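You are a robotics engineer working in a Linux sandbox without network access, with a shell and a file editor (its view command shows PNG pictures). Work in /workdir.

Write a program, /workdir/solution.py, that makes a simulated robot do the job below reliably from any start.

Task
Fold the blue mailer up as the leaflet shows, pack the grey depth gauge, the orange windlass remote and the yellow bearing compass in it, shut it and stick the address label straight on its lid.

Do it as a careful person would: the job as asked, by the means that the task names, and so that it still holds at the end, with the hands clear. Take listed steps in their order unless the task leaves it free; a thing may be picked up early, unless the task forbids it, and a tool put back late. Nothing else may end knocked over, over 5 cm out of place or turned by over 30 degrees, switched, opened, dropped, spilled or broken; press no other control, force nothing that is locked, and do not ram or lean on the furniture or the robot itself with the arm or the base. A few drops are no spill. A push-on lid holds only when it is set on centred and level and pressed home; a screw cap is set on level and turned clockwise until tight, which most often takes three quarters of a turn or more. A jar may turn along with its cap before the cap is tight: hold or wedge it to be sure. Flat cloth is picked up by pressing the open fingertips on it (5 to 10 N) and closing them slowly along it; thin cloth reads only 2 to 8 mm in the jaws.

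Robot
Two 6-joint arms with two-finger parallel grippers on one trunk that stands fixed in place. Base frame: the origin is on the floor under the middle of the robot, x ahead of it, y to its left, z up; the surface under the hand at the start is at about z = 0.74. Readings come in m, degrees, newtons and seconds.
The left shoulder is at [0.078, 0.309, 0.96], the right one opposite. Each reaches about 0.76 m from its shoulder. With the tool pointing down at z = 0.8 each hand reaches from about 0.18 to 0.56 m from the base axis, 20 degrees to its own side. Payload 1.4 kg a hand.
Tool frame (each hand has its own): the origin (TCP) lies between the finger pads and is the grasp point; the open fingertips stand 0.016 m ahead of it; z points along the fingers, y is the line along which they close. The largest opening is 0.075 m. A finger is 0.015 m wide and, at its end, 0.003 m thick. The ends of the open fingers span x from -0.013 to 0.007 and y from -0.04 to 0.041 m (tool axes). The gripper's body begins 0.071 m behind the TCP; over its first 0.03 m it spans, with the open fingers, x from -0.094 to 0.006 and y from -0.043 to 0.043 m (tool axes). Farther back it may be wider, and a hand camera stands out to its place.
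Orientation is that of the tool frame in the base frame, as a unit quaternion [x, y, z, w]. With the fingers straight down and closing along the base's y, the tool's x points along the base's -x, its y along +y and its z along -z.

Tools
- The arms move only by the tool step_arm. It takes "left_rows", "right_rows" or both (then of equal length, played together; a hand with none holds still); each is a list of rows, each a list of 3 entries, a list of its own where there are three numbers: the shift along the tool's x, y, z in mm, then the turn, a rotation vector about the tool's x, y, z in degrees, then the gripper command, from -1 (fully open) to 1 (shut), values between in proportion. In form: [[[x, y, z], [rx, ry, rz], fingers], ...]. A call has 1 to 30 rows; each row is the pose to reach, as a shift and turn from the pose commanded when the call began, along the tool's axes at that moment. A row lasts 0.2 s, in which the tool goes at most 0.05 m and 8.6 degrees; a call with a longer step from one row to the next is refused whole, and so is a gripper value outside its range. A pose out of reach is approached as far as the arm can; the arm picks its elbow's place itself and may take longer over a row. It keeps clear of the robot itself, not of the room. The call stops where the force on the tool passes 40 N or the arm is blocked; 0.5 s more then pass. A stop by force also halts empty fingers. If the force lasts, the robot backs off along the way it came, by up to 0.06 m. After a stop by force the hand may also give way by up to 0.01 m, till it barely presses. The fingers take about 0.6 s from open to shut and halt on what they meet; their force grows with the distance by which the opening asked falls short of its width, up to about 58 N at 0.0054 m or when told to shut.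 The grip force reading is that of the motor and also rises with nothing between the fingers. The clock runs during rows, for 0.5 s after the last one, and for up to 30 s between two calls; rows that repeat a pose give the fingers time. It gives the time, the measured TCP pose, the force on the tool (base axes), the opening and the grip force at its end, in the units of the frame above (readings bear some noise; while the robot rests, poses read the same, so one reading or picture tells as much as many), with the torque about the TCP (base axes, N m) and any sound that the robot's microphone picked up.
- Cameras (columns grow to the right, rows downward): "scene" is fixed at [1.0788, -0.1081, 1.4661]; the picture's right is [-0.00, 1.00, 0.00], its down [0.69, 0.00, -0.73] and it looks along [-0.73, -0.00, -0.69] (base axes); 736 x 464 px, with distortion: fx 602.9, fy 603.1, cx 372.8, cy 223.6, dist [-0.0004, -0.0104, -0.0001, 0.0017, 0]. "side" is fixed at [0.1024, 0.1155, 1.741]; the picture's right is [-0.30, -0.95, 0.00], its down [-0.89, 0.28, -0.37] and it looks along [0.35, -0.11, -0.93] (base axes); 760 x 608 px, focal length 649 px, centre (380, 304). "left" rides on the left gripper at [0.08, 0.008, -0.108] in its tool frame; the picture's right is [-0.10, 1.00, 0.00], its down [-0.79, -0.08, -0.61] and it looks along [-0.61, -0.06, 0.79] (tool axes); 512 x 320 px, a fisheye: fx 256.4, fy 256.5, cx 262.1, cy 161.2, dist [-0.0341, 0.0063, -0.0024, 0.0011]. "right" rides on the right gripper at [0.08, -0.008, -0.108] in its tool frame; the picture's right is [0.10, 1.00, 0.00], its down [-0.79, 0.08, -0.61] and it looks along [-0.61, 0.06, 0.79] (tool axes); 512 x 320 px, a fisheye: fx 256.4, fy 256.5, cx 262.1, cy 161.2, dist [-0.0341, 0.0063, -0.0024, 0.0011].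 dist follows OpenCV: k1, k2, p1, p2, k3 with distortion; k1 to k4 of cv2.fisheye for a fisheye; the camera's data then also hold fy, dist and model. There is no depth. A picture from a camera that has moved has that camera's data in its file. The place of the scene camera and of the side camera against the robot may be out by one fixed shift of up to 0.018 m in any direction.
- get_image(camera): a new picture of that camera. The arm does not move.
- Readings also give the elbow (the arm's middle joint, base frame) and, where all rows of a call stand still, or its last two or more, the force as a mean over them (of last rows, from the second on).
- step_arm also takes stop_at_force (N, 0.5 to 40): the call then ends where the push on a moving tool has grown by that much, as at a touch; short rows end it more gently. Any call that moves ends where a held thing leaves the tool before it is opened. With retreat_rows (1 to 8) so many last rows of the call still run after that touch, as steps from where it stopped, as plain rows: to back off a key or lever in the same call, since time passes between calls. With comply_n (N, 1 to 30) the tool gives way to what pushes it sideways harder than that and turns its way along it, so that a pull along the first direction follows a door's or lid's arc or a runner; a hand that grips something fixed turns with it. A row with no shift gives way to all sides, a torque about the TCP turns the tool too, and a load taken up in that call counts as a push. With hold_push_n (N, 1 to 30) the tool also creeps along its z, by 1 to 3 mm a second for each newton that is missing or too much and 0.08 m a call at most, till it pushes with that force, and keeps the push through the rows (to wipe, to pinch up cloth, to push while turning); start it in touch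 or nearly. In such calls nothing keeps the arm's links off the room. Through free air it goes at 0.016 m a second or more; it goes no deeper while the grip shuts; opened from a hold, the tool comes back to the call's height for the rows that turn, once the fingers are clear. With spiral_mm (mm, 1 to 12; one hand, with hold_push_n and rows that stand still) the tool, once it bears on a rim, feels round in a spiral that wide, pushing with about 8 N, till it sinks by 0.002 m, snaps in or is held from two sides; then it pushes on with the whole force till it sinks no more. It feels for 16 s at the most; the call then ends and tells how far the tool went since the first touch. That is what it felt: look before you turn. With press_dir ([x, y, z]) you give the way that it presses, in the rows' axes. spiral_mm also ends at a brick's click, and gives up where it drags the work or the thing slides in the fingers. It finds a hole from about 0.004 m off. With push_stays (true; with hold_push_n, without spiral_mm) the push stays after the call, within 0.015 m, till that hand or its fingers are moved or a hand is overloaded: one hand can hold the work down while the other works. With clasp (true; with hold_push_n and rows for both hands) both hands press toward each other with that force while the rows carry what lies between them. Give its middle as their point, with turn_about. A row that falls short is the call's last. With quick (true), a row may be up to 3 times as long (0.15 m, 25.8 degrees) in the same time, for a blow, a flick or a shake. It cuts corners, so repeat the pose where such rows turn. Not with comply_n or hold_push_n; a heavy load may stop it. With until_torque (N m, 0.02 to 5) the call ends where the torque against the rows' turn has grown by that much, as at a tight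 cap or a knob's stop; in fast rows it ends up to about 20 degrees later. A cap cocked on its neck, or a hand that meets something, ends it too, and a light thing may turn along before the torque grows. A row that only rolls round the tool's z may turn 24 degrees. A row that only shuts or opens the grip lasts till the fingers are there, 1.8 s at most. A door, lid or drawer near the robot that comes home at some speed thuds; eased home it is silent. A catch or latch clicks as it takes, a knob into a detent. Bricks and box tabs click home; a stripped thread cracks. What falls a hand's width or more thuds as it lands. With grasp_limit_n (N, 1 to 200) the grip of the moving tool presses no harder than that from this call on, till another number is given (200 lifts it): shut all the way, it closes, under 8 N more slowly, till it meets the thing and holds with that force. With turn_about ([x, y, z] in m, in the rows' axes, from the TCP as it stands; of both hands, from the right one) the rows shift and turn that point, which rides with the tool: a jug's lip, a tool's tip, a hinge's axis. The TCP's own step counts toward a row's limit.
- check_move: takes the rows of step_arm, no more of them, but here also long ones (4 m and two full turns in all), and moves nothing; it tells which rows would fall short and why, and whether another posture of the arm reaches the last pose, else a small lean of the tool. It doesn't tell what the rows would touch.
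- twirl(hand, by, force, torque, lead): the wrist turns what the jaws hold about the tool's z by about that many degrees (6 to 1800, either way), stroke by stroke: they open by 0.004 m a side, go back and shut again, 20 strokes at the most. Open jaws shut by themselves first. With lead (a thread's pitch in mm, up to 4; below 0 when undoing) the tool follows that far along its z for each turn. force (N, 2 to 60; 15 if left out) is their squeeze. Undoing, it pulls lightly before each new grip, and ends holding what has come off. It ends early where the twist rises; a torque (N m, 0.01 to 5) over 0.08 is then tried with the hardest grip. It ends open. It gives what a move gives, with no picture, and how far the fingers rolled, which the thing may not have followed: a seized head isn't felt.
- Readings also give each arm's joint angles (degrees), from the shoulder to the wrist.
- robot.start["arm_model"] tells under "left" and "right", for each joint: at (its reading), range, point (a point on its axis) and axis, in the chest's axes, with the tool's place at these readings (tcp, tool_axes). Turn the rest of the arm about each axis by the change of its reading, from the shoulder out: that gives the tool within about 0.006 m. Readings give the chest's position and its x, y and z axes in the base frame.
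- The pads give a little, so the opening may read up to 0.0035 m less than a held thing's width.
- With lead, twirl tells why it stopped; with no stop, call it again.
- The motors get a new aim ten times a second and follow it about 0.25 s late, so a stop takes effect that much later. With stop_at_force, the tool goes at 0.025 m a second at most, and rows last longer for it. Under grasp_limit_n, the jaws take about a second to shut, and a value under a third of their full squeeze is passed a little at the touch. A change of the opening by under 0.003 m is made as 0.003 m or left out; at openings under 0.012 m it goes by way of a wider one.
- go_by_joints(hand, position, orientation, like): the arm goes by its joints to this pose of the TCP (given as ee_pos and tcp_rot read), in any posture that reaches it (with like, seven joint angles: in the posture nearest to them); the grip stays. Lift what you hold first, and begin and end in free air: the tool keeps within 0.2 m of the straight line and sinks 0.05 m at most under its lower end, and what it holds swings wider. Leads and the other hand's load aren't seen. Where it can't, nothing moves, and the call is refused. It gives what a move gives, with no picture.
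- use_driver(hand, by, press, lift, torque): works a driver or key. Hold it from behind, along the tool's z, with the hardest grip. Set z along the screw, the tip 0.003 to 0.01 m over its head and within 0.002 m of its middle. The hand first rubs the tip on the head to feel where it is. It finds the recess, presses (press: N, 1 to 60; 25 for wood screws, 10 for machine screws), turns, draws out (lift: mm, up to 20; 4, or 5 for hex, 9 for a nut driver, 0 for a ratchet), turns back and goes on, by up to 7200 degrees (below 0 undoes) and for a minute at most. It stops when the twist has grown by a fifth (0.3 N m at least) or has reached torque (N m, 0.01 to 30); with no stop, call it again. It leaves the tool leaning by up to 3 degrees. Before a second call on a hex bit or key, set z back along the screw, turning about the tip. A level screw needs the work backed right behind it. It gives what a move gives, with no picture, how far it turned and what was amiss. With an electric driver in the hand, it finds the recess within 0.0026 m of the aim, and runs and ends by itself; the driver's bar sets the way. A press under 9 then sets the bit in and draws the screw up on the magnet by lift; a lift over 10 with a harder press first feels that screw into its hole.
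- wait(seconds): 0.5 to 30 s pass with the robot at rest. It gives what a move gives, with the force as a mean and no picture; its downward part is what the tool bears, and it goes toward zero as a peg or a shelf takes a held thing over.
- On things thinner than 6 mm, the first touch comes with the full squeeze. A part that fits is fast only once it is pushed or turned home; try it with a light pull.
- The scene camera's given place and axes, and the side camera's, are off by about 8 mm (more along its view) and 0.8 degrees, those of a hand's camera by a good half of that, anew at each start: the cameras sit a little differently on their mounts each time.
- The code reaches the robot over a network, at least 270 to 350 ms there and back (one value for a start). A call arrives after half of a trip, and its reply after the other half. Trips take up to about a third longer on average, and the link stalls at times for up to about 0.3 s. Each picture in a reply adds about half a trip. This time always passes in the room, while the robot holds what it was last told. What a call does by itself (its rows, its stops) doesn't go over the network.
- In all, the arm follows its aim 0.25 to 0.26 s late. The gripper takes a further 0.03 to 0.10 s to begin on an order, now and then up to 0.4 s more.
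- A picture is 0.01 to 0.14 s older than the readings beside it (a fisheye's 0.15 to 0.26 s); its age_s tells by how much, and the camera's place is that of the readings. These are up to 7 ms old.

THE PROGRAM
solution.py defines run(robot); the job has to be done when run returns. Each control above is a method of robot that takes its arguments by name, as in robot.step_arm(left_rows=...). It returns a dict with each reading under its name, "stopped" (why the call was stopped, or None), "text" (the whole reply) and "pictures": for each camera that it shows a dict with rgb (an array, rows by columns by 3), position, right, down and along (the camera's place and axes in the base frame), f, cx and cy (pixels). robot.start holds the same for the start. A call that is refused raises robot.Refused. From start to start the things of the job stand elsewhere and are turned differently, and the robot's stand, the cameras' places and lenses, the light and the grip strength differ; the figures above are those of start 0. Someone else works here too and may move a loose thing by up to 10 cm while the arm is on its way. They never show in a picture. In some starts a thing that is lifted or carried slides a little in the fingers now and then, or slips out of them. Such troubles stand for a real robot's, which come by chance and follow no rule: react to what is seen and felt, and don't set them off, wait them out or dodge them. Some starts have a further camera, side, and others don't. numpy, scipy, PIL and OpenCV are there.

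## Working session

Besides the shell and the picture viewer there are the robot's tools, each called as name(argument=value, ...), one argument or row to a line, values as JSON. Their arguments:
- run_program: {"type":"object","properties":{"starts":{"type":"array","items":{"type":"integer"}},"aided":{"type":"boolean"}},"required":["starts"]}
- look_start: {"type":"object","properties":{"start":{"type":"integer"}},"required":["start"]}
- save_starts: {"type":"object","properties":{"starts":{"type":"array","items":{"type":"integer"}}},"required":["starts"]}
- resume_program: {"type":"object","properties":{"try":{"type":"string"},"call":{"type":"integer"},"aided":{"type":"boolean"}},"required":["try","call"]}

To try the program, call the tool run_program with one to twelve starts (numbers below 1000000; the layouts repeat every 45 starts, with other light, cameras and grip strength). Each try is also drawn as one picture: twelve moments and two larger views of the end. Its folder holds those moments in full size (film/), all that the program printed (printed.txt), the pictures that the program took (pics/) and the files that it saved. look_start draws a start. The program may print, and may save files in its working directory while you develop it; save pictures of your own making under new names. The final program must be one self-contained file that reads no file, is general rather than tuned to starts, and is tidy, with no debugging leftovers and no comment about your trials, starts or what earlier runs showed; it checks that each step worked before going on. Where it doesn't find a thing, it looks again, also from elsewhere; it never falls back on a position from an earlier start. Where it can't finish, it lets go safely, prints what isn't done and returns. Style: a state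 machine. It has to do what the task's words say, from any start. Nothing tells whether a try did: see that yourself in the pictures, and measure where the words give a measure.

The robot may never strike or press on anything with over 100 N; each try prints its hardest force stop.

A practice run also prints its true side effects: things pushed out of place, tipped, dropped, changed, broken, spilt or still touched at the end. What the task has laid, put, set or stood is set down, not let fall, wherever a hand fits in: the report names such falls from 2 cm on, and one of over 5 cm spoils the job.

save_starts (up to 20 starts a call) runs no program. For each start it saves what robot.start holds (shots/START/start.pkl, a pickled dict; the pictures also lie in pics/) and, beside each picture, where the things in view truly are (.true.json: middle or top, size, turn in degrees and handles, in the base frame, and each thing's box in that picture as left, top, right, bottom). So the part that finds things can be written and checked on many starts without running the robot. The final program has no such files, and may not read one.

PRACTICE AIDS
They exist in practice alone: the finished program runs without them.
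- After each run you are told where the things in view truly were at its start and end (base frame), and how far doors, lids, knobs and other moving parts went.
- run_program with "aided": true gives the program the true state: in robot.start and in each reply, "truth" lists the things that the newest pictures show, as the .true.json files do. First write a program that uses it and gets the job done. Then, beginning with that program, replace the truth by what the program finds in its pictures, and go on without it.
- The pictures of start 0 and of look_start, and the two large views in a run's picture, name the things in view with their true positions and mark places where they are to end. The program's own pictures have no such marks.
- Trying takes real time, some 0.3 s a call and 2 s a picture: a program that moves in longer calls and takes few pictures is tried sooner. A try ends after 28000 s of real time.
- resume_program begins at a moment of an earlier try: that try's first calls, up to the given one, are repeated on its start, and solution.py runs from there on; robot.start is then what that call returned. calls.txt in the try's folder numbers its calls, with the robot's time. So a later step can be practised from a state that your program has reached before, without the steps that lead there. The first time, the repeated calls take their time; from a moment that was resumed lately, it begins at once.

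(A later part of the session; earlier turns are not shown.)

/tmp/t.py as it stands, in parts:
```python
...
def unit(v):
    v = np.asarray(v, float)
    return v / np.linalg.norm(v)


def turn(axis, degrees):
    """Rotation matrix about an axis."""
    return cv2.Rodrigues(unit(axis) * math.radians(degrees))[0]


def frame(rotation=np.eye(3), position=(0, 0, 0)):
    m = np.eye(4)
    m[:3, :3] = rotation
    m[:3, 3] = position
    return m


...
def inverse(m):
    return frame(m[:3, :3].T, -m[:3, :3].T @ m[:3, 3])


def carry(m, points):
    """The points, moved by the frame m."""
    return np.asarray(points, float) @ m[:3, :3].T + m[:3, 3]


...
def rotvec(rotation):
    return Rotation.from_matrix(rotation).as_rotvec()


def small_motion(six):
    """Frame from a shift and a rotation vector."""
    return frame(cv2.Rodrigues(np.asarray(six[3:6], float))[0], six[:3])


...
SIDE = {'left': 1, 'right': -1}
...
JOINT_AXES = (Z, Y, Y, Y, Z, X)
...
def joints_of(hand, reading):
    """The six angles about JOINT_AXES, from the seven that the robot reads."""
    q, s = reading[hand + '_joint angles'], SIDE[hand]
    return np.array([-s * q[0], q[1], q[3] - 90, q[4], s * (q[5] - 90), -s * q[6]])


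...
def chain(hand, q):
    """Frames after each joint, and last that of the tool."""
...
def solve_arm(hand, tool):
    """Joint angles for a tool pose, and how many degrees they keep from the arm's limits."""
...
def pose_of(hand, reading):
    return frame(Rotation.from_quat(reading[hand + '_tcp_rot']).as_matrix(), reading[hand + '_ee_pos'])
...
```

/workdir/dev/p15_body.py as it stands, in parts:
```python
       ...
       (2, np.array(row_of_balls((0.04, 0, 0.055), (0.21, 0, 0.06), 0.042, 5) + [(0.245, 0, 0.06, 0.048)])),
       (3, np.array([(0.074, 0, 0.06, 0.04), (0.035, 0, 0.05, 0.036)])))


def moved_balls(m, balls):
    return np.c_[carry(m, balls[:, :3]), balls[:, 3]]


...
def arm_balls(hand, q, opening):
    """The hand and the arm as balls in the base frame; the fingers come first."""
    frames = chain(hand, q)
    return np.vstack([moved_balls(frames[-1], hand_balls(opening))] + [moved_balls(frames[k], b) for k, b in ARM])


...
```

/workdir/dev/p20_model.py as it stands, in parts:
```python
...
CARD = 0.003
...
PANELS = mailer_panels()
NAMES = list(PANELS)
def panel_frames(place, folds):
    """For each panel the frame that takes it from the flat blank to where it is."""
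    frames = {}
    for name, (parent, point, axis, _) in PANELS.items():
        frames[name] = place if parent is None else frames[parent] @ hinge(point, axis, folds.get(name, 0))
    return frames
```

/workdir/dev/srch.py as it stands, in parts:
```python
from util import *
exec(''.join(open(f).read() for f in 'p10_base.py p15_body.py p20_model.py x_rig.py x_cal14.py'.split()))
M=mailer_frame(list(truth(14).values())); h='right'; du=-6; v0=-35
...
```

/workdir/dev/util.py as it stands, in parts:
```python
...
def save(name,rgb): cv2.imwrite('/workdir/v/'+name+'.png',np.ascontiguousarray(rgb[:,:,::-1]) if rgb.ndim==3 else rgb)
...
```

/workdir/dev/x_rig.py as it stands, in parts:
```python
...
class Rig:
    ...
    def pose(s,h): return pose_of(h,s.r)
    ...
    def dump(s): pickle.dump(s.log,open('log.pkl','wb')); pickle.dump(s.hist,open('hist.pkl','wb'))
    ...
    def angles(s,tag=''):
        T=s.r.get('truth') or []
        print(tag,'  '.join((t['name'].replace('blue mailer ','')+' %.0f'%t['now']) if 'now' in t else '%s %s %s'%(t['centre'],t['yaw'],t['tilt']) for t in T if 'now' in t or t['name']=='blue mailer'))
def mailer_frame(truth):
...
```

```bash
cd /workdir/dev; cat > p25_view.py <<'EOF'


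# ---------------------------------------------------------------- pictures

class View:
    """A picture, its lens and the place of its camera."""

    def __init__(self, picture):
        self.rgb = np.asarray(picture['rgb'])
        self.size = np.array(self.rgb.shape[1::-1])
        self.focal = np.array([picture['f'], picture.get('fy') or picture['f']], float)
        self.centre = np.array([picture['cx'], picture['cy']], float)
        self.fisheye = picture.get('model') == 'fisheye'
        self.dist = np.zeros(5) if picture.get('dist') is None else np.array(picture['dist'], float)
        u, _, vt = np.linalg.svd(np.array([picture['right'], picture['down'], picture['along']], float).T)
        self.pose = frame(u @ vt, picture['position'])
        self.slack = np.zeros((6, 0))
        self.robot = np.zeros((0, 4))
        self.smooth = cv2.GaussianBlur(self.rgb.astype(np.float32), (0, 0), 0.7)
        red, green, blue = np.moveaxis(self.smooth, 2, 0)
        self.blueness = (blue - red) / (blue + red + 20)
        self.light = np.log(red + green + blue + 30)

    @property
    def eye(self):
        return self.pose[:3, 3]

    def lens(self, local):
        """Pixels of points that are given in the camera's own frame."""
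        x, y, z = np.moveaxis(local, -1, 0)
        k = self.dist
        if self.fisheye:
            r = np.hypot(x, y) + 1e-12
            t = np.minimum(np.arctan2(r, z), 1.6)
            s = t * (1 + t ** 2 * (k[0] + t ** 2 * (k[1] + t ** 2 * (k[2] + t ** 2 * k[3])))) / r
            x, y = x * s, y * s
        else:
            x, y = x / np.maximum(z, 0.01), y / np.maximum(z, 0.01)
            r2 = np.minimum(x * x + y * y, 1.0)
            s = 1 + r2 * (k[0] + r2 * (k[1] + r2 * k[4]))
            x, y = (x * s + 2 * k[2] * x * y + k[3] * (r2 + 2 * x * x),
                    y * s + 2 * k[3] * x * y + k[2] * (r2 + 2 * y * y))
        return np.stack([x, y], -1) * self.focal + self.centre

    def project(self, points):
        return self.lens((np.asarray(points, float) - self.eye) @ self.pose[:3, :3])

    def shows(self, pixels, margin=3):
        return ((pixels > margin) & (pixels < self.size - 1 - margin)).all(-1)

    def sample(self, image, pixels):
        pixels = pixels.astype(np.float32)
        return cv2.remap(image, pixels[..., 0], pixels[..., 1], cv2.INTER_LINEAR, borderMode=cv2.BORDER_REPLICATE)

    def hidden(self, points):
        """Whether the robot's arms or base stand between the camera and these points."""
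        rays = points - self.eye
        length = np.linalg.norm(rays, axis=1)
        rays = rays / length[:, None]
        balls = self.robot[:, :3] - self.eye
        along = rays @ balls.T
        miss = (balls ** 2).sum(1) - along ** 2
        blocked = ((miss < self.robot[:, 3] ** 2) & (along > 0) & (along < length[:, None])).any(1)
        ends = (np.array([BASE[0] - BASE[1], BASE[0] + BASE[1]]) - self.eye)[:, None] / (rays + 1e-12)
        enter, leave = ends.min(0).max(1), ends.max(0).min(1)
        return blocked | ((enter < leave) & (enter > 0) & (enter < length))


def twist(point, axis):
    """Unit turn about a line as (shift of the origin, rotation vector)."""
    return np.r_[np.cross(point, axis), axis]


def free_twists(point, metres, degrees):
    """Six twists, one a column: shifts along and turns about the base's axes."""
    metres, radians = np.broadcast_to(metres, 3), np.radians(np.broadcast_to(degrees, 3))
    return np.array([np.r_[a * m, 0, 0, 0] for a, m in zip((X, Y, Z), metres)]
                    + [twist(point, a) * r for a, r in zip((X, Y, Z), radians)]).T


def twisted(m, six):
    """The frame m after a small twist."""
    rotation = cv2.Rodrigues(np.array(six[3:]))[0]
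    return frame(rotation @ m[:3, :3], m[:3, 3] + six[:3] + np.cross(six[3:], m[:3, 3]))
EOF
cat > p30_fit.py <<'EOF'


# ---------------------------------------------------------------- the mailer in pictures

def outline_samples(step=0.004):
    """Points on the panels' outlines: panel, place, outward normal, and whether the edge is a cut one."""
    polygons = [p[3].astype(np.float32) for p in PANELS.values()]
    rows = []
    for index, polygon in enumerate(polygons):
        for a, b in zip(polygon, np.roll(polygon, -1, 0)):
            length = float(np.linalg.norm(b - a))
            normal = np.array([b[1] - a[1], a[0] - b[0]]) / length
            count = max(1, int(length / step))
            for t in (np.arange(count) + 0.5) / count:
                u, v = a + t * (b - a)
                notch, tab = abs(v) < 0.012 and u < -0.12, abs(v) > 0.24 and 0.02 < abs(u) < 0.045
                beside = tuple(float(c) for c in (u, v) + normal * 0.0005)
                cut = all(cv2.pointPolygonTest(p, beside, False) < 0 for p in polygons)
                if not notch and not tab:
                    rows.append((index, u, v, *normal, cut))
    rows = np.array(rows)
    return rows[:, 0].astype(int), rows[:, 1:3], rows[:, 3:5], rows[:, 5] > 0


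def carried_by():
    """[i, j]: whether panel i moves when the crease of panel j is folded."""
    table = np.zeros((len(NAMES), len(NAMES)), bool)
    for i, name in enumerate(NAMES):
        while name is not None:
            table[i, NAMES.index(name)] = True
            name = PANELS[name][0]
    return table


def outline_bounds():
    """For each panel the half planes (nx, ny, offset) that bound it."""
    bounds = np.zeros((len(NAMES), max(len(p[3]) for p in PANELS.values()), 3))
    for index, (_, _, _, outline) in enumerate(PANELS.values()):
        hull = cv2.convexHull(outline.astype(np.float32))[:, 0].astype(float)
        for k, (a, b) in enumerate(zip(hull, np.roll(hull, -1, 0))):
            normal = unit((b[1] - a[1], a[0] - b[0]))
            bounds[index, k] = *normal, normal @ a
    return bounds


SAMPLE_PANEL, SAMPLE_PLACE, SAMPLE_NORMAL, SAMPLE_CUT = outline_samples()
CARRIED, BOUNDS = carried_by(), outline_bounds()


class Mailer:
    """Where the mailer lies and how far each crease is folded, in degrees."""

    def __init__(self, place, folds=()):
        self.place = place
        self.folds = {name: 0.0 for name in NAMES[1:]} | dict(folds)

    def moved(self, place=None, **folds):
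        return Mailer(self.place if place is None else place, self.folds | folds)

    def frames(self):
        return np.array(list(panel_frames(self.place, self.folds).values()))

    def panel(self, name):
        return panel_frames(self.place, self.folds)[name]


def first_hits(frames, eye, points):
    """Where the rays through these points first meet a panel: the share of the way (inf for none), the panel."""
    rotation, origin = frames[:, :3, :3], frames[:, :3, 3]
    start = np.einsum('pi,pij->pj', eye - origin, rotation)
    rays = (points - eye) @ rotation
    with np.errstate(divide='ignore', invalid='ignore'):
        share = (CARD / 2 - start[:, None, 2]) / rays[..., 2]
        place = start[:, None, :2] + share[..., None] * rays[..., :2]
        inside = (place @ BOUNDS[..., :2].transpose(0, 2, 1) <= BOUNDS[:, None, :, 2] + 1e-9).all(2)
    share = np.where(inside & (share > 0), share, np.inf)
    return share.min(0), share.argmin(0)


def visible_edges(view, frames):
    """Edge samples that the view should show: index, place, outward direction, and whether card lies behind."""
    m = frames[SAMPLE_PANEL]
    middle = np.einsum('nij,nj->ni', m[:, :3, :2], SAMPLE_PLACE) + m[:, :3, 2] * CARD / 2 + m[:, :3, 3]
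    normal = np.einsum('nij,nj->ni', m[:, :3, :2], SAMPLE_NORMAL)
    face = m[:, :3, 2]
    distance = np.linalg.norm(middle - view.eye, axis=1)
    out = np.cross(np.cross(face, normal), middle - view.eye)
    out *= (np.sign((out * normal).sum(1) + 1e-12) / np.linalg.norm(out, axis=1))[:, None]
    corner = middle + face * (np.sign((face * out).sum(1)) * CARD / 2)[:, None]
    pixel = (distance / view.focal[0])[:, None]
    beyond, other = first_hits(frames, view.eye, corner + out * 3.5 * pixel)
    before = first_hits(frames, view.eye, middle - normal * 0.001)[0]
    clear = 1 - 0.004 / distance
    backed = np.isfinite(beyond)
    turned = abs((frames[other, :3, 2] * face).sum(1)) < 0.85
    keep = ((before > clear) & (beyond > clear) & view.shows(view.project(corner), 5)
            & (~backed | (SAMPLE_CUT & turned & (beyond > 1 + 0.006 / distance))))
    index = np.flatnonzero(keep)
    index = index[~view.hidden(corner[index])]
    return index, corner[index], out[index], backed[index]


def find_edges(view, pixels, normals, reach, backed):
    """For each line across an edge: how far out the picture shows the edge (nan where it does not)."""
    spacing = np.maximum(reach / 16, 0.4)[:, None]
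    steps = np.arange(-24, 25) * spacing
    lines = pixels[:, None] + steps[..., None] * normals[:, None]
    blue, light = view.sample(view.blueness, lines), view.sample(view.light, lines)
    steps, inner, outer = steps[:, 7:-7], blue[:, :-14], blue[:, 14:]
    fall = (blue[:, 5:-9] - blue[:, 9:-5]) * ((inner > 0.12) & (outer < 0.6 * inner - 0.08))
    shade = abs(light[:, 5:-9] - light[:, 9:-5]) * ((inner > 0.12) & (outer > 0.12))
    strength = np.where(backed[:, None], shade, fall) * (abs(steps) <= reach[:, None] + spacing)
    strength *= view.shows(lines[:, 7:-7])
    best = np.clip((strength * (1 - 0.4 * (steps / reach[:, None]) ** 2)).argmax(1), 1, steps.shape[1] - 2)
    rows = np.arange(len(best))
    a, b, c = strength[rows, best - 1], strength[rows, best], strength[rows, best + 1]
    offset = steps[rows, best] + spacing[:, 0] * np.clip(0.5 * (a - c) / (a - 2 * b + c - 1e-9), -1, 1)
    return np.where((b > 0.06) & (b >= a) & (b >= c), offset, np.nan)


class Fit:
    """Moves the mailer, its folds and the cameras, each within its doubt, till the edges match the pictures."""

    def __init__(self, mailer, views, place_doubt, fold_doubt, rounds=9):
        self.start, self.views, self.place_doubt = mailer, views, place_doubt
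        self.fold_doubt = np.array([fold_doubt.get(name, 0.0) for name in NAMES[1:]])
        self.start_poses = [view.pose for view in views]
        self.bounds = np.cumsum([0, place_doubt.shape[1], len(self.fold_doubt)] + [v.slack.shape[1] for v in views])
        self.x = np.zeros(self.bounds[-1])
        self.mailer = mailer
        for k in range(rounds):
            self.improve(3 * 0.6 ** k if k < rounds - 2 else 0)

    def part(self, k):
        return slice(self.bounds[k], self.bounds[k + 1])

    def measure(self, k, frames, width):
        """Rows of the linear problem for one view."""
        view = self.views[k]
        index, points, out, backed = visible_edges(view, frames)
        if not len(index):
            return np.zeros((0, len(self.x))), *np.zeros((4, 0))
        pixels = view.project(points)
        slope = np.stack([view.project(points + a * 1e-5) - pixels for a in (X, Y, Z)], 2) * 1e5
        along = np.einsum('nij,nj->ni', slope, np.cross(out, points - view.eye))
        normals = along[:, ::-1] * (1, -1) / np.linalg.norm(along, axis=1)[:, None]
        normals *= np.sign(np.einsum('ni,nij,nj->n', normals, slope, out))[:, None]
        pull = np.einsum('ni,nij->nj', normals, slope)
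        wrench = np.c_[pull, np.cross(points, pull)]
        creases = np.array([twist(carry(m, p[1]), m[:3, :3] @ p[2]) for m, p in zip(frames, PANELS.values())])
        rows = np.zeros((len(index), len(self.x)))
        rows[:, self.part(0)] = wrench @ self.place_doubt
        rows[:, self.part(1)] = (wrench @ creases.T * CARRIED[SAMPLE_PANEL[index]])[:, 1:] * np.radians(self.fold_doubt)
        rows[:, self.part(2 + k)] = -wrench @ view.slack
        reach = np.clip(width * np.linalg.norm(rows, axis=1), 2.5, 45)
        noise = np.hypot(0.4, 0.0005 * np.linalg.norm(pull, axis=1)) * np.where(backed, 1.7, 1)
        return rows, find_edges(view, pixels, normals, reach, backed), np.maximum(noise, reach / 5), index, backed

    def improve(self, width):
        frames = self.mailer.frames()
        parts = [self.measure(k, frames, width) for k in range(len(self.views))]
        rows, offsets, noise, index, backed = (np.concatenate(column) for column in zip(*parts))
        found = np.isfinite(offsets)
        rows, offsets, noise = rows[found], offsets[found], noise[found]
        step = np.zeros(len(self.x))
        for scale in (3, 2, 1.5, 1.2, 1):
            weight = 0.25 / noise ** 2 / (1 + ((offsets - rows @ step) / (scale * noise)) ** 2)
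            self.information = (rows.T * weight) @ rows
            step = np.linalg.solve(self.information + np.eye(len(step)), (rows.T * weight) @ offsets - self.x)
        self.x += step
        self.spread = np.sqrt(np.diag(np.linalg.inv(self.information + np.eye(len(step)))))
        matched = np.zeros(len(found), bool)
        matched[found] = abs(offsets - rows @ step) < 2 * noise
        self.panel, self.matched, self.backed = SAMPLE_PANEL[index.astype(int)], matched, backed > 0
        folds = np.array(list(self.start.folds.values())) + self.x[self.part(1)] * self.fold_doubt
        self.mailer = Mailer(twisted(self.start.place, self.place_doubt @ self.x[self.part(0)]), zip(NAMES[1:], folds))
        for k, view in enumerate(self.views):
            view.pose = twisted(self.start_poses[k], view.slack @ self.x[self.part(2 + k)])

    @property
    def quality(self):
        """The share of the expected outline that the pictures show where it should be."""
        return self.matched[~self.backed].sum() / max(30, (~self.backed).sum())
EOF
python3 - <<'EOF'
s=open('p15_body.py').read()
s=s.replace("\n\ndef moved_balls","BASE = np.array([(0.0325, 0, 0.84), (0.1325, 0.43, 0.025)])\n\n\ndef moved_balls")
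s=s.replace("(0.035, 0, 0.05, 0.036)])))\nBASE","(0.035, 0, 0.05, 0.036)])))\nBASE")
s+='''

def box_gap(balls, middle, half):
    outside = np.maximum(abs(balls[:, :3] - middle) - half, 0)
    return float((np.linalg.norm(outside, axis=1) - balls[:, 3]).min())
'''
open('p15_body.py','w').write(s)
EOF
cat > lib.py <<'EOF'
from util import *
import time
for f in sorted(glob.glob('/workdir/dev/p[0-9][0-9]_*.py')): exec(compile(open(f).read(),f,'exec'))
def true_mailer(T):
    m=[t for t in T if t['name']=='blue mailer'][0]
    F={}
    for t in T:
        if 'now' in t:
            n=t['name'].replace('blue mailer ','').replace('lid wing','wing').replace('wall top','top').replace(' wall','').replace('lid tuck','tuck').replace('tuck flap','tuck'); F[n]=t['now']
    return Mailer(frame(turn(Z,m['yaw']+90),(m['centre'][0],m['centre'][1],0.74)),F)
def overlay(view,mailer,scale=1,im=None):
    im=cv2.resize(view.rgb,None,fx=scale,fy=scale,interpolation=cv2.INTER_CUBIC) if im is None else im
    i,p,o,b=visible_edges(view,mailer.frames())
    for a,bb in zip((view.project(p)+0.5)*scale-0.5,b): cv2.circle(im,tuple(int(v) for v in a.round()),0 if scale<2 else 1,(255,0,255) if bb else (255,255,0),-1)
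    return im
def tile(ims,n,name='a'):
    h=max(i.shape[0] for i in ims); w=max(i.shape[1] for i in ims)
    ims=[np.pad(i,((0,h-i.shape[0]),(0,w-i.shape[1]),(0,0))) for i in ims]
    while len(ims)%n: ims.append(0*ims[0])
    save(name,np.vstack([np.hstack(ims[j:j+n]) for j in range(0,len(ims),n)]))
EOF
cat > sv.py <<'EOF'
from lib import *
import sys
for d in sorted(glob.glob('../runs/017*')):
    L=pickle.load(open(d+'/log.pkl','rb')); M=true_mailer(L[0]['truth']); out=[]; ims=[]; t=time.time()
    for l in L:
        h=l['cam']
        if h not in SIDE: continue
        v=View(l['pic']); C0=v.pose
        v.robot=np.vstack([arm_balls(k,joints_of(k,l['r']),0.075)[:(58 if k==h else None)]+(0,0,0,0.003 if k==h else 0.012) for k in SIDE])
        v.slack=free_twists(v.eye,0.01,3)
        f=Fit(M,[v],np.zeros((6,0)),{},rounds=11)
        out.append((h,l['tag'],l['r'],l['cmd'][h],C0,v.pose,f.information[-6:,-6:],f.quality,f.matched.sum()))
        if f.quality<0.6: ims.append(overlay(v,M))
    print(d,time.time()-t,[(round(float(o[7]),2),int(o[8])) for o in out]); pickle.dump((M.place,out),open(d+'/fit.pkl','wb'))
    if ims: tile(ims[:9],3)
EOF
python3 sv.py
```

```text
../runs/017_start0 2.577639579772949 [(0.76, 234), (0.77, 199), (0.83, 253), (0.7, 174), (0.54, 140), (0.79, 159), (0.77, 127), (0.68, 144), (0.64, 122), (0.75, 161), (0.64, 133), (0.75, 162), (0.81, 135), (0.8, 184), (0.66, 194), (0.76, 204), (0.74, 212), (0.66, 151), (0.76, 191), (0.63, 193), (0.77, 189), (0.61, 191), (0.77, 212), (0.62, 168), (0.65, 117), (0.76, 207), (0.79, 245), (0.56, 150), (0.72, 168), (0.8, 194), (0.74, 179), (0.81, 193), (0.63, 178), (0.75, 120), (0.71, 174), (0.77, 174), (0.66, 196), (0.72, 129), (0.6, 189), (0.74, 150), (0.58, 183), (0.76, 159), (0.67, 126), (0.74, 192), (0.7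, 180), (0.72, 249), (0.57, 127), (0.68, 165), (0.76, 245), (0.78, 196), (0.8, 261), (0.78, 197)]
../runs/017_start14 2.793409585952759 [(0.84, 270), (0.86, 277), (0.82, 124), (0.78, 166), (0.67, 182), (0.83, 232), (0.67, 173), (0.81, 256), (0.55, 118), (0.73, 202), (0.72, 137), (0.72, 208), (0.69, 227), (0.57, 137), (0.75, 277), (0.78, 228), (0.77, 138), (0.68, 160), (0.74, 190), (0.54, 155), (0.72, 189), (0.52, 152), (0.65, 173), (0.79, 157), (0.7, 252), (0.51, 152), (0.59, 146), (0.43, 138), (0.71, 222), (0.81, 181), (0.71, 220), (0.8, 182), (0.47, 141), (0.68, 196), (0.74, 111), (0.28, 99), (0.68, 185), (0.78, 224), (0.74, 167), (0.78, 182), (0.7, 155), (0.77, 174), (0.76, 194), (0.83, 192), (0.71, 271), (0.84, 224), (0.7, 183), (0.82, 290), (0.77, 279), (0.79, 221), (0.78, 279), (0.78, 217)]
../runs/017_start17 3.033360004425049 [(0.75, 266), (0.86, 278), (0.5, 128), (0.82, 143), (0.73, 170), (0.81, 186), (0.52, 125), (0.67, 105), (0.7, 215), (0.72, 165), (0.75, 239), (0.73, 172), (0.82, 237), (0.82, 247), (0.69, 220), (0.82, 130), (0.69, 129), (0.85, 157), (0.68, 250), (0.75, 173), (0.69, 262), (0.78, 173), (0.83, 205), (0.71, 202), (0.65, 242), (0.78, 175), (0.66, 120), (0.72, 189), (0.71, 180), (0.77, 144), (0.74, 197), (0.73, 133), (0.75, 190), (0.79, 184), (0.73, 183), (0.56, 159), (0.7, 193), (0.68, 184), (0.58, 185), (0.83, 206), (0.6, 181), (0.84, 207), (0.72, 262), (0.78, 159), (0.5, 127), (0.75, 151), (0.58, 173), (0.57, 101), (0.64, 193), (0.74, 184), (0.67, 192), (0.72, 175)]
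```

View /workdir/v/a.png

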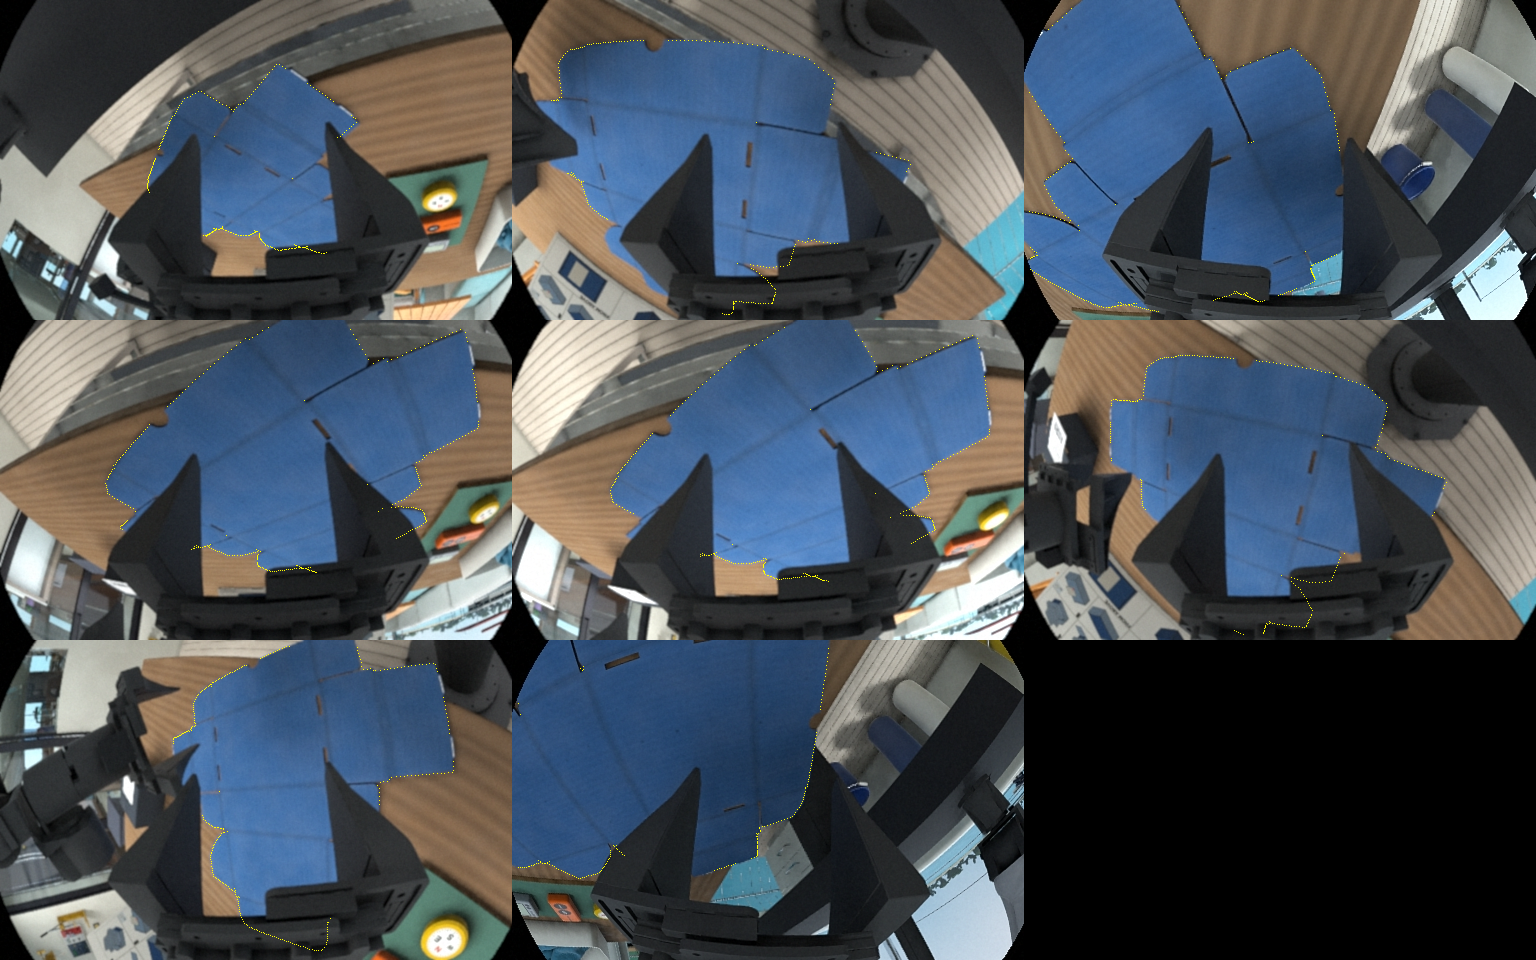

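```bash
cd /workdir/dev; cat > errfit2.py <<'EOF'
from lib import *
from scipy.optimize import least_squares
def grav(h,q):
    fr=chain(h,q)
    ms=[(1,1.2,(0,0,0.13)),(2,0.98,(0.12,0,0.05)),(3,0.47,(0.06,0,0.05)),(4,0.36,(0.03,0,0)),(5,0.6,(0.08,0,0))]
    t=np.zeros(6)
    for k,m,c in ms:
        p=carry(fr[k],c)
        for j in range(k+1): t[j]+=np.cross(p-fr[j][:3,3],[0,0,-9.81*m])@(fr[j][:3,:3]@JOINT_AXES[j])
    return t
if __name__=='__main__':
  for d in sorted(glob.glob('../runs/017*')):
    M,F=pickle.load(open(d+'/fit.pkl','rb'))
    for h in SIDE:
        D=[f for f in F if f[0]==h and f[1]!='start']
        T=[pose_of(h,f[2]) for f in D]; Q=np.array([solve_arm(h,t)[0] for t in T]); G=np.array([grav(h,q) for q in Q]); E=np.array([solve_arm(h,f[3])[0] for f in D])-Q
        mount=np.mean([inverse(t)@f[4] for t,f in zip(T,D)],0); u,_,v=np.linalg.svd(mount[:3,:3]); mount[:3,:3]=u@v
        for mode in ('off','off+sag','off+sag+dir','off+sag+sign','off+sag+scale','off+sag+scale+sign+dir'):
            def res(x,raw=False):
                r=[]
                W=frame(turn(Z,x[38]),(x[36]/1000+0,x[37]/1000,0))
                for f,q,g,e in zip(D,Q,G,E):
                    dq=x[:6].copy()
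                    if 'sag' in mode: dq=dq+x[12:18]*g
                    if 'scale' in mode: dq=dq+x[18:24]*(q-np.mean(Q,0))/60
                    if 'sign' in mode: dq=dq+x[24:30]*np.tanh(g/0.03)
                    if 'dir' in mode: dq=dq+x[30:36]*np.sign(e)
                    Tt=M@W@inverse(M)@f[5]@inverse(mount@small_motion(np.r_[x[6:9]/1000,np.radians(x[9:12])]))
                    r.append(solve_arm(h,Tt)[0]-q-dq if raw==2 else np.r_[(Tt-(P:=chain(h,q+dq)[-1]))[:3,3]*1000,np.degrees(rotvec(Tt[:3,:3]@P[:3,:3].T))*(1 if raw else 3)])
                if raw: return np.array(r)
                return np.r_[np.ravel(r),x[:6]/3,x[6:9]/5,x[9:12]/0.6,x[12:36]/2,x[36:]/0.5]
            r=least_squares(res,np.zeros(39),loss='soft_l1'); e=res(r.x,True); x=r.x
            print(d[-7:],h,mode,'rms',e.std(0).round(2),'joint',res(x,2).std(0).round(2))
            if mode.endswith('sign+dir'): print('   off',x[:6].round(1),'mount',x[6:12].round(1),'sag',x[12:18].round(2),'\n   scale',x[18:24].round(2),'sign',x[24:30].round(2),'dir',x[30:36].round(2))
EOF
python3 errfit2.py
```

```text
_start0 left off rms [0.76 0.95 0.82 0.14 0.22 0.17] joint [0.16 0.19 0.39 0.38 0.19 0.18]
_start0 left off+sag rms [0.76 0.9  0.78 0.19 0.15 0.17] joint [0.16 0.26 0.52 0.43 0.21 0.18]
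_start0 left off+sag+dir rms [0.56 0.73 0.78 0.19 0.14 0.12] joint [0.12 0.23 0.46 0.41 0.21 0.18]
_start0 left off+sag+sign rms [0.72 0.9  0.79 0.19 0.14 0.17] joint [0.16 0.26 0.51 0.43 0.21 0.18]
_start0 left off+sag+scale rms [0.71 0.81 0.78 0.18 0.14 0.19] joint [0.15 0.25 0.49 0.42 0.2  0.19]
_start0 left off+sag+scale+sign+dir rms [0.48 0.56 0.78 0.18 0.14 0.16] joint [0.11 0.24 0.49 0.43 0.2  0.2 ]
   off [ 0.3  0.3 -1.3  2.1  2.4 -1.3] mount [-2.3  5.3 -0.5  0.  -0.   0. ] sag [0.   0.09 0.1  0.99 0.36 0.  ] 
   scale [-0.78 -0.06  0.89  1.01 -0.08  0.12] sign [-0.    0.14 -0.54  0.06 -0.03  0.  ] dir [-0.11 -0.    0.02 -0.02 -0.04 -0.02]
_start0 right off rms [0.97 0.96 0.68 0.2  0.21 0.23] joint [0.24 0.25 0.34 0.29 0.22 0.32]
_start0 right off+sag rms [0.78 0.95 0.57 0.23 0.15 0.22] joint [0.25 0.35 0.41 0.28 0.2  0.37]
_start0 right off+sag+dir rms [0.76 0.92 0.53 0.22 0.15 0.2 ] joint [0.25 0.33 0.39 0.27 0.21 0.35]
_start0 right off+sag+sign rms [0.78 0.92 0.48 0.24 0.16 0.22] joint [0.25 0.34 0.42 0.29 0.22 0.37]
_start0 right off+sag+scale rms [0.56 0.96 0.49 0.21 0.17 0.22] joint [0.26 0.29 0.33 0.29 0.2  0.37]
_start0 right off+sag+scale+sign+dir rms [0.51 0.81 0.47 0.24 0.16 0.22] joint [0.26 0.29 0.34 0.3  0.24 0.37]
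   off [-1.5 -0.1  1.6 -4.8  3.6 -2.7] mount [ 3.1  3.5  3.5 -0.2 -0.2 -0.5] sag [-0.   -0.1  -0.12  0.74  0.02 -0.  ] 
   scale [ 0.18  0.81 -0.52  0.23  0.53  0.04] sign [-0.   -0.07  0.66  0.06  0.13  0.  ] dir [-0.07  0.02 -0.02 -0.03 -0.01  0.07]
start14 left off rms [1.07 1.24 1.47 0.4  0.28 0.25] joint [0.24 0.38 0.49 0.55 0.37 0.43]
start14 left off+sag rms [0.92 1.3  1.19 0.42 0.29 0.25] joint [0.22 0.4  0.61 0.7  0.34 0.41]
start14 left off+sag+dir rms [0.82 0.99 1.1  0.41 0.3  0.24] joint [0.2  0.43 0.68 0.73 0.33 0.42]
start14 left off+sag+sign rms [0.89 1.29 1.23 0.4  0.28 0.25] joint [0.22 0.39 0.6  0.67 0.34 0.41]
start14 left off+sag+scale rms [0.75 1.18 1.02 0.43 0.32 0.31] joint [0.24 0.4  0.62 0.65 0.35 0.46]
start14 left off+sag+scale+sign+dir rms [0.73 0.91 1.03 0.4  0.31 0.27] joint [0.21 0.39 0.61 0.66 0.33 0.44]
   off [ 2.5  1.7 -1.1  3.1 -1.8 -3.5] mount [ 1.1  3.5 12.   0.1  0.3  0. ] sag [ 0.   -0.13  0.13  0.72 -0.36 -0.  ] 
   scale [-0.53  0.48  0.69  1.12  0.43 -0.04] sign [-0.    0.68 -0.47  0.14  0.13 -0.  ] dir [-0.16 -0.02  0.05  0.03 -0.11 -0.03]
start14 right off rms [2.   1.31 2.67 0.67 1.65 0.27] joint [0.38 1.47 2.37 2.72 0.41 0.5 ]
start14 right off+sag rms [1.92 1.45 2.66 0.66 1.7  0.27] joint [0.4  1.5  2.44 2.78 0.38 0.49]
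start14 right off+sag+dir rms [1.8  1.33 2.55 0.68 1.72 0.26] joint [0.37 1.51 2.42 2.78 0.38 0.5 ]
start14 right off+sag+sign rms [1.91 1.41 2.64 0.64 1.71 0.26] joint [0.4  1.5  2.45 2.78 0.41 0.5 ]
start14 right off+sag+scale rms [1.89 1.45 2.66 0.66 1.71 0.28] joint [0.4  1.49 2.45 2.8  0.39 0.48]
start14 right off+sag+scale+sign+dir rms [1.73 1.23 2.52 0.65 1.76 0.28] joint [0.38 1.5  2.44 2.82 0.42 0.49]
   off [-1.2  1.5 -1.6  2.   0.7 -1.1] mount [-0.5  0.7 -9.1 -0.8  0.1  0. ] sag [ 0.   -0.08  0.31  0.1  -0.38  0.  ] 
   scale [-1.03  0.07  0.54  0.46  0.68 -0.11] sign [ 0.    0.62 -0.65  0.11  0.2   0.  ] dir [-0.09 -0.08 -0.08 -0.04  0.03 -0.06]
start17 left off rms [1.58 1.03 2.26 0.53 0.34 0.27] joint [0.45 0.34 0.73 0.83 0.65 0.45]
start17 left off+sag rms [1.5  0.81 2.01 0.51 0.36 0.29] joint [0.45 0.32 0.71 0.85 0.65 0.45]
start17 left off+sag+dir rms [1.57 0.78 1.9  0.54 0.33 0.27] joint [0.45 0.31 0.7  0.84 0.64 0.44]
start17 left off+sag+sign rms [1.54 0.82 2.   0.51 0.35 0.29] joint [0.45 0.32 0.71 0.85 0.63 0.45]
start17 left off+sag+scale rms [1.31 0.95 1.79 0.49 0.34 0.29] joint [0.44 0.32 0.74 0.82 0.64 0.45]
start17 left off+sag+scale+sign+dir rms [1.41 0.87 1.69 0.51 0.31 0.27] joint [0.44 0.3  0.72 0.82 0.62 0.44]
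   off [ 1.3  0.8 -2.3  0.9 -2.3  2.6] mount [ 1.1  1.7 -0.5 -0.3  0.   0.1] sag [-0.   -0.07  0.62 -0.28 -0.8  -0.  ] 
   scale [-0.12  1.51  0.68 -0.25  0.18 -0.14] sign [ 0.    0.33 -0.87  0.24  0.14  0.  ] dir [-0.01 -0.07 -0.03  0.    0.02  0.07]
start17 right off rms [0.95 1.16 0.55 0.14 0.34 0.18] joint [0.23 0.23 0.41 0.46 0.18 0.31]
start17 right off+sag rms [0.78 1.1  0.46 0.14 0.21 0.18] joint [0.23 0.2  0.38 0.34 0.17 0.33]
start17 right off+sag+dir rms [0.72 0.88 0.47 0.14 0.21 0.18] joint [0.2  0.2  0.38 0.35 0.17 0.33]
start17 right off+sag+sign rms [0.72 1.09 0.45 0.14 0.21 0.18] joint [0.23 0.2  0.38 0.33 0.17 0.33]
start17 right off+sag+scale rms [0.71 0.92 0.43 0.14 0.19 0.2 ] joint [0.2  0.2  0.37 0.33 0.17 0.32]
start17 right off+sag+scale+sign+dir rms [0.64 0.76 0.41 0.14 0.2  0.19] joint [0.18 0.21 0.37 0.33 0.17 0.33]
   off [ 0.2 -0.4 -0.  -0.6 -1.2  2.5] mount [ 2.7 -0.5  5.5 -0.3  0.3  0.2] sag [0.   0.08 0.05 0.5  0.11 0.  ] 
   scale [-0.32 -0.25  0.25  0.6  -0.12 -0.01] sign [ 0.   -0.2  -0.01  0.13  0.08  0.  ] dir [-0.09 -0.02 -0.    0.   -0.01  0.01]
```

```bash
cd /workdir/dev; cat > tips.py <<'EOF'
from errfit2 import *
ims=[]
for d in sorted(glob.glob('../runs/017*')):
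    M,F=pickle.load(open(d+'/fit.pkl','rb')); L=pickle.load(open(d+'/log.pkl','rb'))
    for h in SIDE:
        D=[f for f in F if f[0]==h and f[1]!='start' and f[7]>0.6]
        T=[pose_of(h,f[2]) for f in D]; Q=np.array([solve_arm(h,t)[0] for t in T]); G=np.array([grav(h,q) for q in Q])
        mount=np.mean([inverse(t)@f[4] for t,f in zip(T,D)],0); u,_,v=np.linalg.svd(mount[:3,:3]); mount[:3,:3]=u@v
        def mt(x): return mount@small_motion(np.r_[x[6:9]/1000,np.radians(x[9:12])])
        def res(x):
            r=[]; W=frame(turn(Z,x[20]),(x[18]/1000,x[19]/1000,0))
            for f,q,g in zip(D,Q,G):
                Tt=M@W@inverse(M)@f[5]@inverse(mt(x)); P=chain(h,q+x[:6]+x[12:18]*g)[-1]
                r.append(np.r_[(Tt-P)[:3,3]*1000,np.degrees(rotvec(Tt[:3,:3]@P[:3,:3].T))*4])
            return np.r_[np.ravel(r),x[:6]/3,x[6:9]/5,x[9:12]/0.4,x[12:18]/0.5,x[18:]/0.5]
        x=least_squares(res,np.zeros(21),loss='cauchy').x
        print(d[-7:],h,x.round(2)); pickle.dump((x,mt(x)),open(d+'/cal_%s.pkl'%h,'wb'))
        P=[l for l in L if l['cam']==h]; v=View(P[0]['pic']); v.pose=mt(x)
        im=np.median([l['pic']['rgb'] for l in P],0).astype(np.uint8); S=5
        row=[]
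        for s in (-1,1):
            c=v.project([0.007,s*0.0375,0.016]).round().astype(int); x0,y0=c[0]-25,c[1]-12
            cr=cv2.resize(im[y0:y0+50,x0:x0+50],None,fx=S,fy=S,interpolation=cv2.INTER_CUBIC)
            for p,col in (([0.007,s*0.0375,0.016],(255,255,0)),([0.007,s*0.0375,0.0],(255,0,0)),([-0.005,s*0.0375,0.016],(0,255,0))):
                a=(v.project(p)-(x0,y0)+0.5)*S-0.5; cv2.circle(cr,tuple(int(t) for t in a.round()),2,col,-1)
            row.append(gam(cr))
        ims.append(np.hstack(row))
print(mount)
tile(ims,2)
EOF
python3 tips.py
```

```text
_start0 left [-0.07  0.62 -0.2   2.23  2.38 -1.28 -2.96  5.26 -1.15  0.04 -0.03 -0.01 -0.   -0.    0.03  0.22  0.15  0.   -6.05  0.    0.66]
_start0 right [-2.18 -0.93  0.48 -4.02  3.5  -2.65  2.85  1.95  5.74 -0.13 -0.21 -0.43 -0.    0.06  0.01  0.52 -0.17  0.   16.92  0.06 -1.01]
start14 left [ 3.17  0.03 -0.49  2.63 -1.84 -3.48  1.36  3.46 12.05  0.13  0.25  0.09 -0.   -0.02  0.33  0.16  0.01 -0.   -0.04  8.08  2.81]
start14 right [ -0.94  -0.21   0.51   1.67   0.53  -1.36  -0.63   0.38  -7.89  -0.67   0.08   0.05  -0.     0.01   0.13   0.58  -0.04  -0.   -11.51   0.02  -0.2 ]
start17 left [ 1.25 -0.05 -0.82  0.46 -2.35  2.49  1.01  2.35 -0.52 -0.14 -0.01  0.01  0.    0.01  0.28  0.36 -0.27 -0.   -0.04  0.17  0.94]
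start17 right [ 0.25 -0.38 -0.35 -0.35 -1.19  2.53  2.73 -1.3   6.29 -0.28  0.4   0.18 -0.    0.03  0.11  0.54  0.44  0.   -0.41  0.    0.43]
[[ 0.0975 -0.787  -0.6091  0.0798]
 [ 0.9952  0.0772  0.0597 -0.008 ]
 [ 0.     -0.6121  0.7908 -0.1081]
 [ 0.      0.      0.      1.    ]]
```

View /workdir/v/a.png

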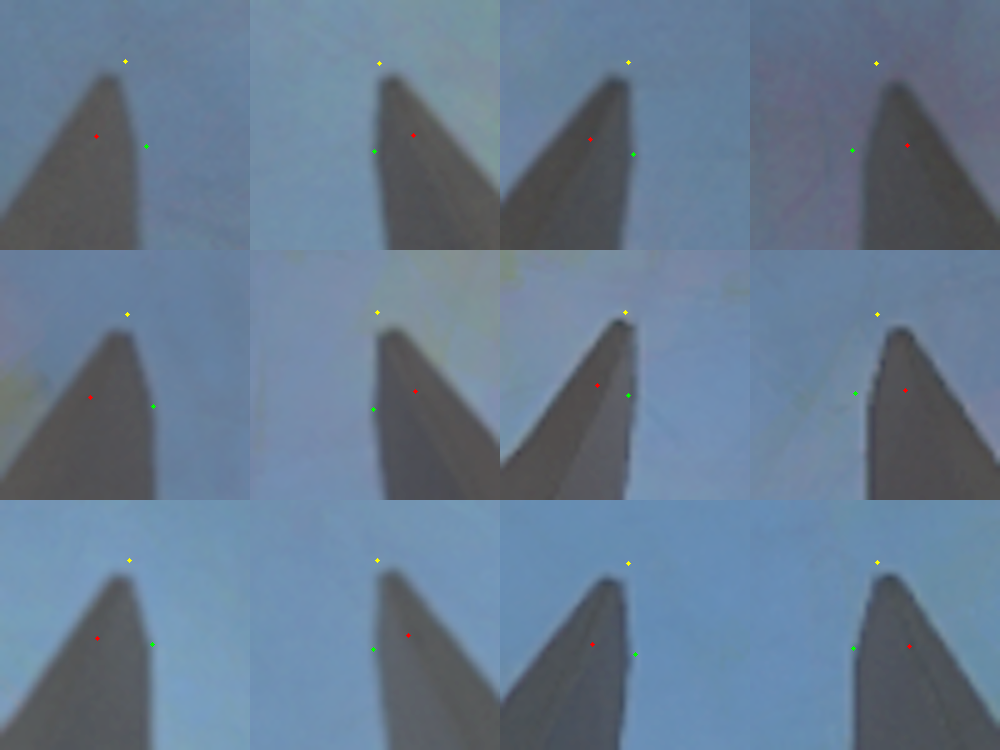

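```bash
cd /workdir/dev; cat > fric.py <<'EOF'
from errfit2 import *
for d in sorted(glob.glob('../runs/017*')):
    H=pickle.load(open(d+'/hist.pkl','rb'))
    for h in SIDE:
        QC=np.array([solve_arm(h,c[h])[0] for c,r in H]); QM=np.array([solve_arm(h,pose_of(h,r))[0] for c,r in H]); G=np.array([grav(h,q) for q in QM])
        S=np.sign(QC[1:]-QM[:-1]); big=abs(QC[1:]-QM[:-1])>1.2; E=(QM-QC)[1:]; G=G[1:]
        print(d[-7:],h,'raw',E.std(0).round(2),end=' ')
        K=[];R=[]
        for j in range(6):
            A=np.c_[S[:,j],np.ones(len(S)),G[:,j]][big[:,j]]; k=np.linalg.lstsq(np.r_[A,[[0,0,1]]],np.r_[E[big[:,j],j],0],rcond=None)[0]; K.append(k); R.append((A@k-E[big[:,j],j]).std())
        K=np.array(K); print('res',np.round(R,2),'\n   fric',K[:,0].round(2),'bias',K[:,1].round(2),'g',K[:,2].round(2))
print(np.c_[E,S].round(2)[:14])
EOF
python3 fric.py
```

```text
_start0 left raw [0.17 0.47 0.49 0.38 0.28 0.27] res [0.09 0.24 0.43 0.33 0.11 0.18] 
   fric [-0.14 -0.38 -0.27 -0.19 -0.25 -0.22] bias [-0.03  0.39 -1.28 -0.12 -0.04  0.02] g [ 0.   -0.05  0.29  0.11  0.07 -0.  ]
_start0 right raw [0.21 0.41 0.36 0.32 0.31 0.24] res [0.14 0.21 0.25 0.21 0.12 0.17] 
   fric [-0.16 -0.38 -0.27 -0.28 -0.29 -0.17] bias [ 0.    0.04  0.39  0.03 -0.01 -0.  ] g [ 0.    0.01 -0.1  -0.04  0.08 -0.  ]
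start14 left raw [0.18 0.4  0.39 0.36 0.26 0.3 ] res [0.09 0.21 0.32 0.21 0.12 0.15] 
   fric [-0.16 -0.3  -0.23 -0.29 -0.24 -0.26] bias [-0.01  0.13  0.68 -0.08  0.02 -0.03] g [ 0.   -0.02 -0.12 -0.06 -0.03  0.  ]
start14 right raw [0.2  0.37 0.28 0.28 0.31 0.26] res [0.15 0.12 0.22 0.2  0.14 0.17] 
   fric [-0.16 -0.39 -0.18 -0.21 -0.27 -0.2 ] bias [ 0.01 -0.24 -0.05 -0.02 -0.03  0.07] g [0.   0.03 0.02 0.08 0.14 0.  ]
start17 left raw [0.2  0.43 0.43 0.35 0.29 0.25] res [0.11 0.17 0.36 0.26 0.15 0.15] 
   fric [-0.17 -0.41 -0.25 -0.24 -0.25 -0.21] bias [-0.01  0.06 -0.34 -0.15  0.05 -0.02] g [ 0.   -0.    0.1  -0.03  0.1  -0.  ]
start17 right raw [0.18 0.39 0.31 0.31 0.28 0.26] res [0.1  0.16 0.21 0.21 0.14 0.13] 
   fric [-0.16 -0.39 -0.24 -0.22 -0.24 -0.23] bias [ 0.01 -0.16 -0.21  0.09 -0.05  0.04] g [ 0.    0.02  0.05  0.1   0.08 -0.  ]
[[ 0.08  0.59 -0.52  0.83 -0.36  0.39 -1.   -1.    1.   -1.    1.   -1.  ]
 [ 0.2  -0.54  0.38 -0.3  -0.47 -0.22 -1.    1.   -1.    1.    1.    1.  ]
 [-0.28  0.37  0.29  0.05  0.26  0.14  1.   -1.   -1.   -1.   -1.   -1.  ]
 [-0.25  0.28  0.1  -0.    0.13  0.16  1.   -1.   -1.   -1.   -1.   -1.  ]
 [ 0.27 -0.37 -0.32  0.05 -0.27 -0.24 -1.    1.    1.    1.    1.    1.  ]
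 [ 0.18  0.33 -0.26  0.44 -0.26  0.14 -1.   -1.    1.   -1.    1.   -1.  ]
 [-0.2  -0.27  0.2  -0.15  0.04 -0.17  1.    1.   -1.    1.   -1.    1.  ]
 [-0.16 -0.2  -0.03  0.    0.35 -0.25  1.    1.   -1.    1.   -1.    1.  ]
 [ 0.39  0.37 -0.23  0.23 -0.51  0.01 -1.   -1.    1.   -1.    1.    1.  ]
 [ 0.02  0.27 -0.26  0.41  0.09  0.49  1.   -1.    1.   -1.   -1.   -1.  ]
 [ 0.08 -0.02  0.02  0.19  0.13  0.47  1.   -1.    1.   -1.   -1.   -1.  ]
 [ 0.03 -0.47  0.    0.9   0.49 -0.09 -1.    1.   -1.   -1.   -1.   -1.  ]
 [-0.11  0.1  -0.14  0.29 -0.27 -0.03  1.   -1.    1.    1.    1.    1.  ]
 [ 0.22 -0.23  0.22 -0.19 -0.18 -0.02 -1.    1.   -1.    1.    1.    1.  ]]
```

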